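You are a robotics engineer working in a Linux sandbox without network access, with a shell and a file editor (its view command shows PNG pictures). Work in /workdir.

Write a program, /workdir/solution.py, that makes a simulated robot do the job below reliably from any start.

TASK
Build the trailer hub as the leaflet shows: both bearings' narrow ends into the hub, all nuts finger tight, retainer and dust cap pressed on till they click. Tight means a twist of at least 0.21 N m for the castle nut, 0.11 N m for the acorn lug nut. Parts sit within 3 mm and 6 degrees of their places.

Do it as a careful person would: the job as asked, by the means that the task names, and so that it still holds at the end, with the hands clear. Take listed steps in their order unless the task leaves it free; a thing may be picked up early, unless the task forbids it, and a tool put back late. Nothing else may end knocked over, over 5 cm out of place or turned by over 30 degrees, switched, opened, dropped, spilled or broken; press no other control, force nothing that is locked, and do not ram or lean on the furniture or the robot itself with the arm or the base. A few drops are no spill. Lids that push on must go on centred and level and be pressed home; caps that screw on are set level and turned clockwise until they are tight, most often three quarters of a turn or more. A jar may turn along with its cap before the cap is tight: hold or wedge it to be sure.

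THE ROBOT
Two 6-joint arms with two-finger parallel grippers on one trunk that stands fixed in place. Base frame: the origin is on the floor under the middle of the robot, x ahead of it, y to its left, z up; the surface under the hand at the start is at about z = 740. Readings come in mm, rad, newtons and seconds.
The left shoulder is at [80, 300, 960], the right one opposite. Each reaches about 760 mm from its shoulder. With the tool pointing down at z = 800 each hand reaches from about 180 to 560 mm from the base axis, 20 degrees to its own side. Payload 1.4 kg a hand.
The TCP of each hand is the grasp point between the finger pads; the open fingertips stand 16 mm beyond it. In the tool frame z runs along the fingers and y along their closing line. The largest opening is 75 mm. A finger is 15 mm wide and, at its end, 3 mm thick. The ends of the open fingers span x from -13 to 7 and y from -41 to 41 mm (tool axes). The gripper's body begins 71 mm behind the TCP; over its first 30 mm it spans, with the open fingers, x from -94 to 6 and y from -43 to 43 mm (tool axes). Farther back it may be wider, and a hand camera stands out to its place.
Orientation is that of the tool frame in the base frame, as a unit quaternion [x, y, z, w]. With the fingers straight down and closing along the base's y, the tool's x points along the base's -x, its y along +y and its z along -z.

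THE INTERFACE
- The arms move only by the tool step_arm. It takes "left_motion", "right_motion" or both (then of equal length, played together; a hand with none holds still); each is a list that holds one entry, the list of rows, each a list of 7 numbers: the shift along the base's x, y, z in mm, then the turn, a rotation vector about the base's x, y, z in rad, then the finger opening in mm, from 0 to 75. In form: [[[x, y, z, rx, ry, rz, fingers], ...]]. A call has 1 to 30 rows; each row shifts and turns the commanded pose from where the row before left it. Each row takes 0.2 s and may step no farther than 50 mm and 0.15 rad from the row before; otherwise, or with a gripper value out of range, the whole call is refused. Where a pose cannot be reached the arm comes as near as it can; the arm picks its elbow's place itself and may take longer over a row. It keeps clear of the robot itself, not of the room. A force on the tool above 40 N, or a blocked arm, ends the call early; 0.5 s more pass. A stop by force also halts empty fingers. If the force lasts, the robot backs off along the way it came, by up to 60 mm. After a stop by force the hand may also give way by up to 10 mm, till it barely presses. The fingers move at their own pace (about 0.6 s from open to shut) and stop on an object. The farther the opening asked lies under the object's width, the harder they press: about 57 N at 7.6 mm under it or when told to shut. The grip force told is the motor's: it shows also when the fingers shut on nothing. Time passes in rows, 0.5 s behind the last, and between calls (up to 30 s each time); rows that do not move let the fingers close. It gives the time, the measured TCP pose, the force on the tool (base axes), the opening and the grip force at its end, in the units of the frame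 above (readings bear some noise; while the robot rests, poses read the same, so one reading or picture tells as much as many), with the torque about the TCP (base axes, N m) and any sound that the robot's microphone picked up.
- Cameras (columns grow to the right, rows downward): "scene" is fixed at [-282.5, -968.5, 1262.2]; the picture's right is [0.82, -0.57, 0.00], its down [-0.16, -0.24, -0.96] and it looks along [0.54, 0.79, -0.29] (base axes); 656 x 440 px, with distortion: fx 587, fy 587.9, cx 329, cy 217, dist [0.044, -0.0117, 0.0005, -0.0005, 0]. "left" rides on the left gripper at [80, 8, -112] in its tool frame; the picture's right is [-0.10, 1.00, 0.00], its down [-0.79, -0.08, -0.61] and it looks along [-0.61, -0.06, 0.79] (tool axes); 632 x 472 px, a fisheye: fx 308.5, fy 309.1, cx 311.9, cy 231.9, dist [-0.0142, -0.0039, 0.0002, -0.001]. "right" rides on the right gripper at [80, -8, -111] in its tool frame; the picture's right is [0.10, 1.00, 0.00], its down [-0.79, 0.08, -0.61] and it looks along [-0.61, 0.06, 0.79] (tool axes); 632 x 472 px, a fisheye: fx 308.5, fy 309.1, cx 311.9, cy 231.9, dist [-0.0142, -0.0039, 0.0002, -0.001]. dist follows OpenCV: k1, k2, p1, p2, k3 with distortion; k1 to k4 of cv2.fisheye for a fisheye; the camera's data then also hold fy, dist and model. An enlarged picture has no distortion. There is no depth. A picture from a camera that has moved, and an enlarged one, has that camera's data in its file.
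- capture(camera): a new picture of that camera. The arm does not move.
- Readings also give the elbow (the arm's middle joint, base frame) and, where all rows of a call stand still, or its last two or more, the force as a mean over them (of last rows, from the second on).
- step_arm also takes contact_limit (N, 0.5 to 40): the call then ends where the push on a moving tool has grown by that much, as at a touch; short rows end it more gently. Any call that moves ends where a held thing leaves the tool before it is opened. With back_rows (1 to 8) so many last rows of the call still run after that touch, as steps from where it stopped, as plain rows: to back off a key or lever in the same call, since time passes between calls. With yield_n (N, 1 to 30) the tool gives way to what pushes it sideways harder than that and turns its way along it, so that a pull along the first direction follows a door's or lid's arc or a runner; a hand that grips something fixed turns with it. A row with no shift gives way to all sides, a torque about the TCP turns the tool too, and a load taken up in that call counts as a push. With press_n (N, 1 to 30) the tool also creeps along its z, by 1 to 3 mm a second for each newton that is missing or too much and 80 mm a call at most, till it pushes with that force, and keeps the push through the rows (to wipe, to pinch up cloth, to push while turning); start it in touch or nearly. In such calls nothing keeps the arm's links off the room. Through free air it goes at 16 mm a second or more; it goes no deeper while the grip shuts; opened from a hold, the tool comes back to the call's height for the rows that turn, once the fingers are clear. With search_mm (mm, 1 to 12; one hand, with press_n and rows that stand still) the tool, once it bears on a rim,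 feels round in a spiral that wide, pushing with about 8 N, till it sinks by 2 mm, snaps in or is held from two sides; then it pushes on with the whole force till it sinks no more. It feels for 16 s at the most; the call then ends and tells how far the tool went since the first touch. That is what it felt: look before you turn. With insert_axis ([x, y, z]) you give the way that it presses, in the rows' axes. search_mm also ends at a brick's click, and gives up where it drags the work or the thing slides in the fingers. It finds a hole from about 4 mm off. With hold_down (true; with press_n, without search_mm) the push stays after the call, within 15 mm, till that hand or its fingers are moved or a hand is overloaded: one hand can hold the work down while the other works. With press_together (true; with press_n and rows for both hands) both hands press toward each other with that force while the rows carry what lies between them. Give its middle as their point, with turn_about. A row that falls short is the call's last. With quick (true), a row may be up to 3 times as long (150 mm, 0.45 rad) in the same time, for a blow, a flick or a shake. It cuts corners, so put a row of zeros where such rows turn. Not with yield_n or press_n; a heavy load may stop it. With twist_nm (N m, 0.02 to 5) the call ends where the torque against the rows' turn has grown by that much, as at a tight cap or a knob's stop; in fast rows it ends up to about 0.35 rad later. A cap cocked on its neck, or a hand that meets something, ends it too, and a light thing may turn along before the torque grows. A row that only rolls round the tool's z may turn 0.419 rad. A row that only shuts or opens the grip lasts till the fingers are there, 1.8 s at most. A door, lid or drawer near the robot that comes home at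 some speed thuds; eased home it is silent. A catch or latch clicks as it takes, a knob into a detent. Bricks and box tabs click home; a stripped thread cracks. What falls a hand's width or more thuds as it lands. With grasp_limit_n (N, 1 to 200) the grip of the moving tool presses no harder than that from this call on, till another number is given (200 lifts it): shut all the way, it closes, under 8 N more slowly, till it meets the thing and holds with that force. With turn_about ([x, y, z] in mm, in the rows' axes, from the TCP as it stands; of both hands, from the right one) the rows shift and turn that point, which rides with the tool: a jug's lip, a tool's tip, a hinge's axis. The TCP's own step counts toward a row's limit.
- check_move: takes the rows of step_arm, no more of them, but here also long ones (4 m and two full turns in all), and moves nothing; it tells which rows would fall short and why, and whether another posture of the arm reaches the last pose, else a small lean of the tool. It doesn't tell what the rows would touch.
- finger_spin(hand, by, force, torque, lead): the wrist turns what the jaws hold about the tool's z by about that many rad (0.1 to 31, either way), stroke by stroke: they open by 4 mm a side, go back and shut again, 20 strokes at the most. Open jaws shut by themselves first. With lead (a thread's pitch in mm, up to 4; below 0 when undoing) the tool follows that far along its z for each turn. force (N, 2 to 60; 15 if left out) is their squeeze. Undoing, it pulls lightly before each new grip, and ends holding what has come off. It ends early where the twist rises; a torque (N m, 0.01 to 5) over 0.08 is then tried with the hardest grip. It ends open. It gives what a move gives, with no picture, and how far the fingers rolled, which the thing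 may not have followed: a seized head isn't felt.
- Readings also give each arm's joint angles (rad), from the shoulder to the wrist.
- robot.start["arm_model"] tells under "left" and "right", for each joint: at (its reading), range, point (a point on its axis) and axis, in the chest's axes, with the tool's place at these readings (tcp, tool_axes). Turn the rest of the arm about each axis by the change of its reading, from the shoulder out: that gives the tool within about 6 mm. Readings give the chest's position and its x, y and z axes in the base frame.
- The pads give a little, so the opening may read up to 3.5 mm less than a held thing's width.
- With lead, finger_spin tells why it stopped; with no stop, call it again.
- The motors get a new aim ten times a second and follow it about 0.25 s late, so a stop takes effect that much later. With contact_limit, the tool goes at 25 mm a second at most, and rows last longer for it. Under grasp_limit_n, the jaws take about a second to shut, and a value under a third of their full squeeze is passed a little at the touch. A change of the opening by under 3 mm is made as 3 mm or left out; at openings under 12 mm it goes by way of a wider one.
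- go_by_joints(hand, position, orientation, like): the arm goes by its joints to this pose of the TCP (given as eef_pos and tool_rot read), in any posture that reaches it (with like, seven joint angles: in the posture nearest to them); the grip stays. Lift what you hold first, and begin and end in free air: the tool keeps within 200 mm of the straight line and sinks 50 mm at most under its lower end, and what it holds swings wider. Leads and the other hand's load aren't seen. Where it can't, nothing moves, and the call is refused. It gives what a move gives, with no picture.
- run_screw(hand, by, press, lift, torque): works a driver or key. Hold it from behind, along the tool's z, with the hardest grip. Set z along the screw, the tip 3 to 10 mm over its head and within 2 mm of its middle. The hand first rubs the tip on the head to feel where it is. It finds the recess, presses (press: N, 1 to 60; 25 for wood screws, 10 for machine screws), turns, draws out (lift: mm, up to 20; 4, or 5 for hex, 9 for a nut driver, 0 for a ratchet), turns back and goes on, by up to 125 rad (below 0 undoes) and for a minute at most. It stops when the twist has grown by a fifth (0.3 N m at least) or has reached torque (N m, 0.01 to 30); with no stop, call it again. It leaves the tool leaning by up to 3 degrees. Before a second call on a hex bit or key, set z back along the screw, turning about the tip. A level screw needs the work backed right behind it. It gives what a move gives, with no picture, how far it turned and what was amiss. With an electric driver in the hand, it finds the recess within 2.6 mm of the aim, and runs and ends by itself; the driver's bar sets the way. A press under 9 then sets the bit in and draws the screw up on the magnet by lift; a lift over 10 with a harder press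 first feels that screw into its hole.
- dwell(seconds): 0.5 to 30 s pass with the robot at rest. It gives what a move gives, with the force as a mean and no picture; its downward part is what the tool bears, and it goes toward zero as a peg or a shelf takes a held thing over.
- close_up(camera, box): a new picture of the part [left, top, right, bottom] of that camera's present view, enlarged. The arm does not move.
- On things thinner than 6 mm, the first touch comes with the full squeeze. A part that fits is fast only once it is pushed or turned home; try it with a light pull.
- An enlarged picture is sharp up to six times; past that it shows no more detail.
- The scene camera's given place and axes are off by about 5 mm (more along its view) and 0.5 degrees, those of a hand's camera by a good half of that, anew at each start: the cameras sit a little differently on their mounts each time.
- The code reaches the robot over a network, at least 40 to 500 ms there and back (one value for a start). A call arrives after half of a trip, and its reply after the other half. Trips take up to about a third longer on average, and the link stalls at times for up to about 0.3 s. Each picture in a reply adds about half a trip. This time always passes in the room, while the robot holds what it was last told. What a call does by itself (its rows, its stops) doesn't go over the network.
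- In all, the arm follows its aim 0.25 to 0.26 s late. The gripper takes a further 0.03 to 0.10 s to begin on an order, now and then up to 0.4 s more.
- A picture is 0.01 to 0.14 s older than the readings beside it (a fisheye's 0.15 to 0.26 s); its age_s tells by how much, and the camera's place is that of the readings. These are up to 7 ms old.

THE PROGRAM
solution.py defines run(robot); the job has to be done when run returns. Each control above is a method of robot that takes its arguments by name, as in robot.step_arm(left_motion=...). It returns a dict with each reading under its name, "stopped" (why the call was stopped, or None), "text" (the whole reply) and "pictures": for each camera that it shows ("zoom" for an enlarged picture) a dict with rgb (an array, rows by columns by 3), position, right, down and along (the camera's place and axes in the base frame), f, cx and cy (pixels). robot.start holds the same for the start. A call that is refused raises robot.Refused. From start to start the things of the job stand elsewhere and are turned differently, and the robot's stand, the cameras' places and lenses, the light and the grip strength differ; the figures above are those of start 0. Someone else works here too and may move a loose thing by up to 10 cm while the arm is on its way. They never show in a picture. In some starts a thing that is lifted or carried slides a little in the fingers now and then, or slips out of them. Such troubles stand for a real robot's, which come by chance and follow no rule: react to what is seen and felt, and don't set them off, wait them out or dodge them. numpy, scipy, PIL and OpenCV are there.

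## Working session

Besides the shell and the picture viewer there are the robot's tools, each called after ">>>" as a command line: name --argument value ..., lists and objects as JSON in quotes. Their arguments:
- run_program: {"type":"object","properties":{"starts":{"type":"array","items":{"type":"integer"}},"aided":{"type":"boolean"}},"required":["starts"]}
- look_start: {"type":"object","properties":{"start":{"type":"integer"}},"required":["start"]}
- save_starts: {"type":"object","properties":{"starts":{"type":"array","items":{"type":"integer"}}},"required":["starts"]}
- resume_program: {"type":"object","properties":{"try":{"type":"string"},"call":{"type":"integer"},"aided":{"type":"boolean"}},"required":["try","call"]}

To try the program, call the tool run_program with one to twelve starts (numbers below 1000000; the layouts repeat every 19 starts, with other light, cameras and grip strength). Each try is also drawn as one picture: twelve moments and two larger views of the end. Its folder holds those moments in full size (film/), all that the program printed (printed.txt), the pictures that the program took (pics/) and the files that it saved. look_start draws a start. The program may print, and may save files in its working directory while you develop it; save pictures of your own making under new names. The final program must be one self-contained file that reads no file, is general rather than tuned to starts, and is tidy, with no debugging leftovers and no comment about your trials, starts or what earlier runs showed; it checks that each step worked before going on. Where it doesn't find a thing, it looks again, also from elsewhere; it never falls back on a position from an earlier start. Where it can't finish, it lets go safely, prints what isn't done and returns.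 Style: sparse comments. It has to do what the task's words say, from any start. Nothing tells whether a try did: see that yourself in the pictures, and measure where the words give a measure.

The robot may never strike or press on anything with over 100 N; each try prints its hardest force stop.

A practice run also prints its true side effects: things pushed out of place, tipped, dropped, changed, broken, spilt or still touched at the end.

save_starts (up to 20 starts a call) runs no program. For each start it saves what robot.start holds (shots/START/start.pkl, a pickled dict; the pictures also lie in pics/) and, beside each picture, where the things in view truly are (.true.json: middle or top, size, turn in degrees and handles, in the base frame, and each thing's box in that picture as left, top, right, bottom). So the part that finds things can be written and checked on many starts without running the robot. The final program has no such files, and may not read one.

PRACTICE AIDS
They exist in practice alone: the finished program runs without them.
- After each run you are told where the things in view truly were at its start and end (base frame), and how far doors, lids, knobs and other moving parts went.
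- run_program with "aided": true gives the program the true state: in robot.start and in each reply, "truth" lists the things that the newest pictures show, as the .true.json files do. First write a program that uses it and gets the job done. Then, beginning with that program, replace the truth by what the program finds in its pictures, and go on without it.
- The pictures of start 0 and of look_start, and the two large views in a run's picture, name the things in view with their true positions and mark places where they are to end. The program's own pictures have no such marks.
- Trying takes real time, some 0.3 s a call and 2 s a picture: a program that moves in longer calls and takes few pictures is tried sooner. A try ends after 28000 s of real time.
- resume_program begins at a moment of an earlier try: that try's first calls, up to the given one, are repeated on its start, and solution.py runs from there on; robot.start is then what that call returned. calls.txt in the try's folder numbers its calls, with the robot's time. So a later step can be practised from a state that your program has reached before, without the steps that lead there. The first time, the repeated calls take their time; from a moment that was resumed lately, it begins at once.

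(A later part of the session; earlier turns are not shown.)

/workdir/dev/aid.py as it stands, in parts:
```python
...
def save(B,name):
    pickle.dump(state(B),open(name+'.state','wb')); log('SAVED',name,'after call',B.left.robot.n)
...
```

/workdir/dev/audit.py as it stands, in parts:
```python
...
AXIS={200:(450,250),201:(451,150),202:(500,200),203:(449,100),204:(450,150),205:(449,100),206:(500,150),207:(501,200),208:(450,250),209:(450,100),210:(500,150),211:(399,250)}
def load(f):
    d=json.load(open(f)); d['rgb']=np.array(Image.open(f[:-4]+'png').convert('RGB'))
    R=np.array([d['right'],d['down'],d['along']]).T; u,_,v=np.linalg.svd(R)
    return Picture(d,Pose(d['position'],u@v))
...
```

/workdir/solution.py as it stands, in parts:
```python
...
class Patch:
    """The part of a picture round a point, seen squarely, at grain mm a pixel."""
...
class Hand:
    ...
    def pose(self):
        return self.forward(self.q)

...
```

View /tmp/s1.png

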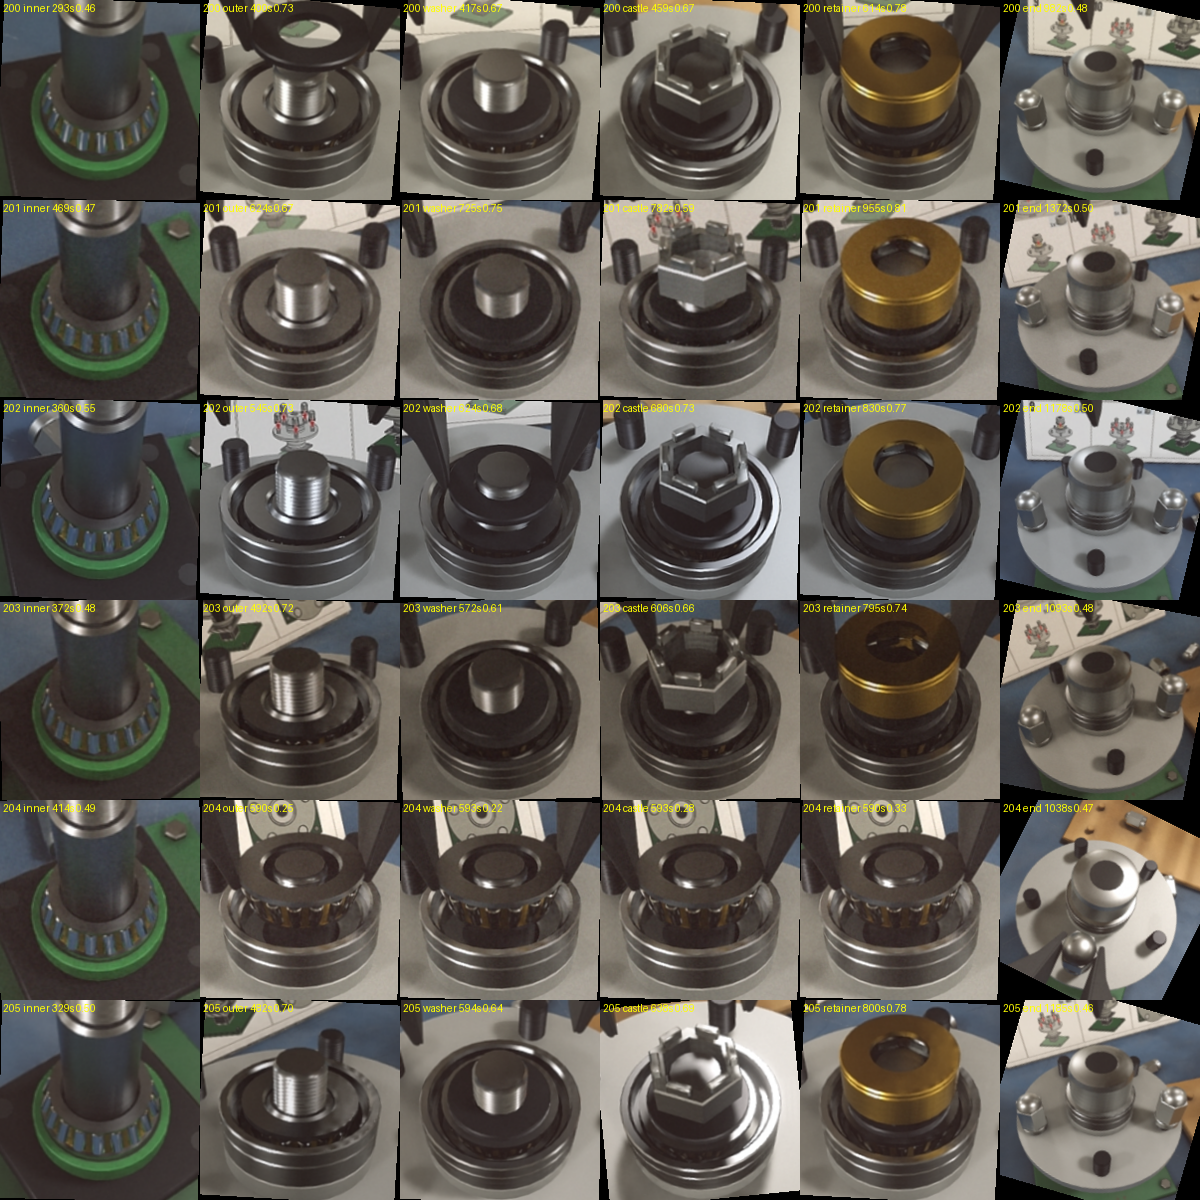

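View /tmp/s2.png

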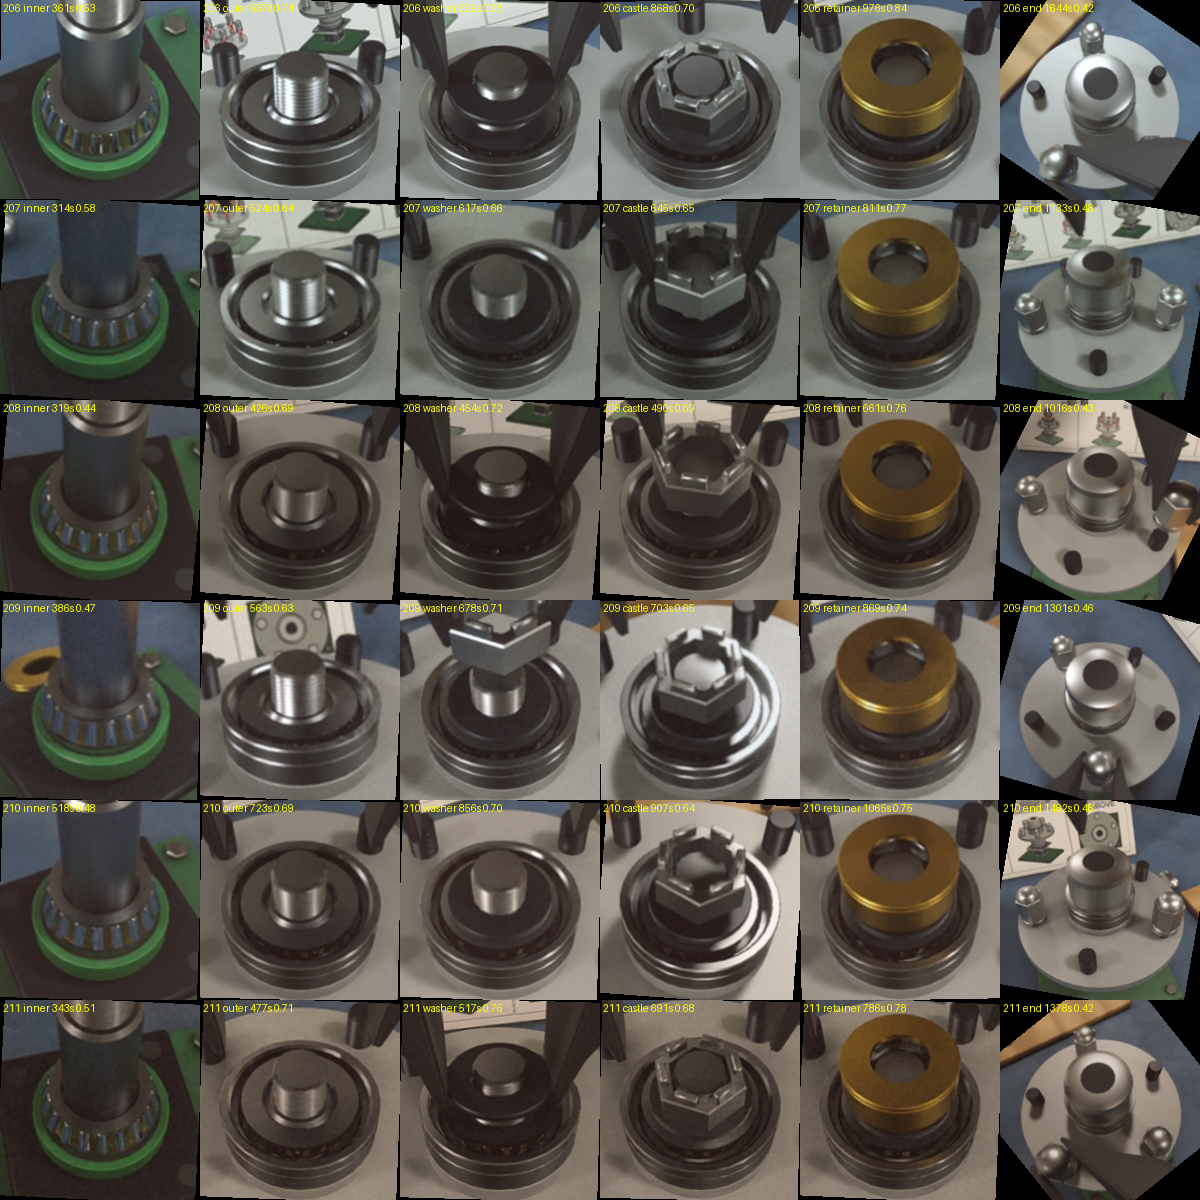

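```bash
cd /workdir/dev; cat > audit3.py <<'E'
from audit import *
from PIL import ImageDraw
def crop(pic,point,half,size=200):
    p=Patch(pic,point,half,2*half/size); up=p.pose.R.T@Z
    return Image.fromarray(p.rgb).rotate(math.degrees(math.atan2(up[0],-up[1])),Image.BILINEAR).resize((size,size))
sheet=Image.new('RGB',(1200,800)); d=ImageDraw.Draw(sheet)
for k,s in enumerate(AXIS):
    r=pickle.load(open('/tmp/audit%d.pkl'%s,'rb'))[-1]
    sheet.paste(crop(load(r['f']),np.array([*AXIS[s],860.]),95),(200*(k%6),200*(k//6))); d.text((200*(k%6)+3,200*(k//6)+2),'%d last %ds'%(s,r['t']),fill=(255,255,0))
rs=[r for r in pickle.load(open('/tmp/audit204.pkl','rb')) if 595<r['t']<1010]
for k,i in enumerate(np.linspace(0,len(rs)-1,12).round().astype(int)):
    r=rs[i]; sheet.paste(crop(load(r['f']),np.array([*AXIS[204],872.]),55),(200*(k%6),400+200*(k//6))); d.text((200*(k%6)+3,402+200*(k//6)),'204 %ds'%r['t'],fill=(255,255,0))
sheet.save('/tmp/s3.png')
E
python3 audit3.py; cd ..; grep -v -E "^[0-9]+ [0-9.]+ s (step_arm|capture|close_up|go_by_joints)$" runs/063_start207/calls.txt | head; grep -v -E "^[0-9]+ [0-9.]+ s (step_arm|capture|close_up|go_by_joints|dwell)$" runs/063_start2*/calls.txt | head -20; cmp solution.py runs/063_start200/solution.py && echo same; grep -n "#" solution.py | grep -v -- "-----" | cut -c1-170
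```

```text
1160 2080.5 s dwell
1163 2084.2 s dwell
same
594:                # The robot rounds its rows; what is lost that way is made up for in the next.
1104:            # However the wrist is askew, the readings place the fingertips well near the home posture.
1507:        crowned = kind is castle and reach > 8 and not lying  # Upside down it looks the same but for its crown.
1549:        slack = 3, 0.012 if kind is seal else 0.08  # Round the spindle, too little of the seal shows to tell its tilt.
1627:                if not relaxed:  # Far out, the arm may stray as it relaxes.
2006:                break  # It has sprung round on the spindle, and would fall if drawn off again.
2071:                return target  # It has caught its thread.
2140:        # Ending between two flats, the jaws stand wider if the nut has stayed behind.
2442:        if kind is cap and hand.clicks < earlier:  # It has knocked the retainer off its catch.
2449:        # The fingers that hold the outer bearing have little room in the hub's mouth.
2508:            self.let_go(hand)  # Drawn off the spindle, it would spring away.
```

View /tmp/s3.png

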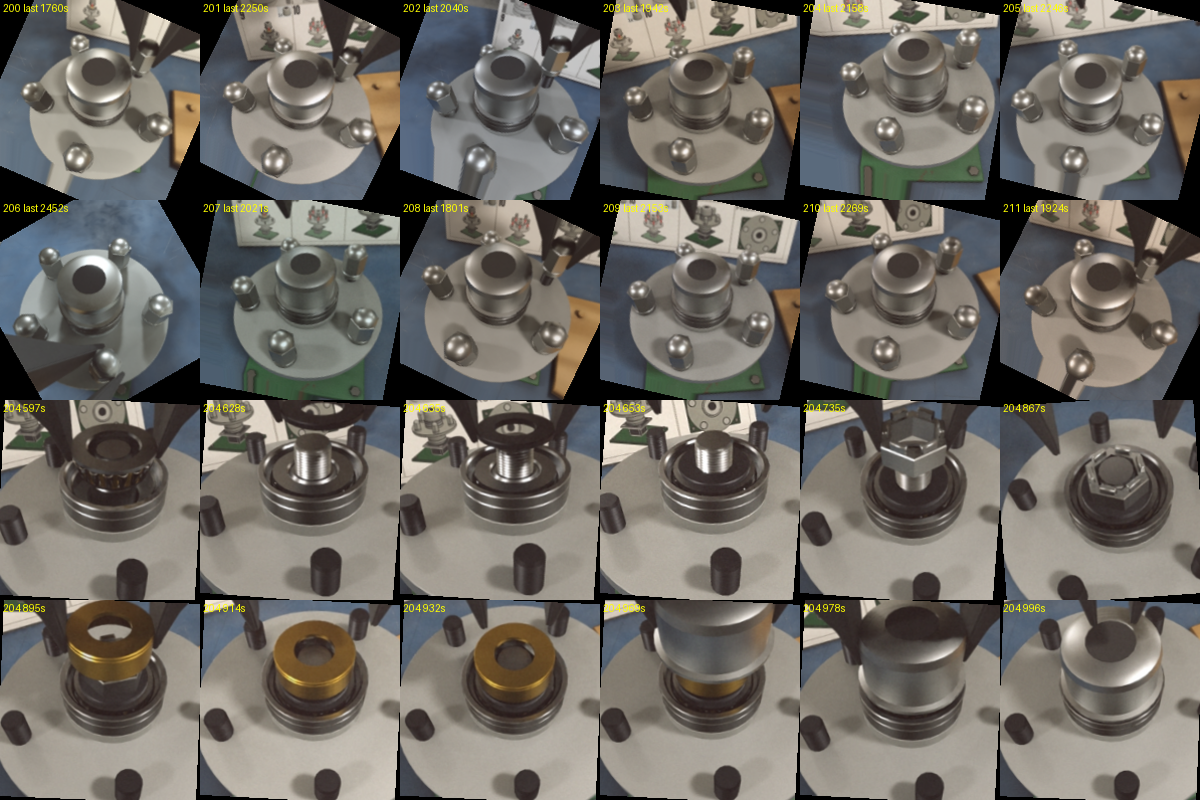

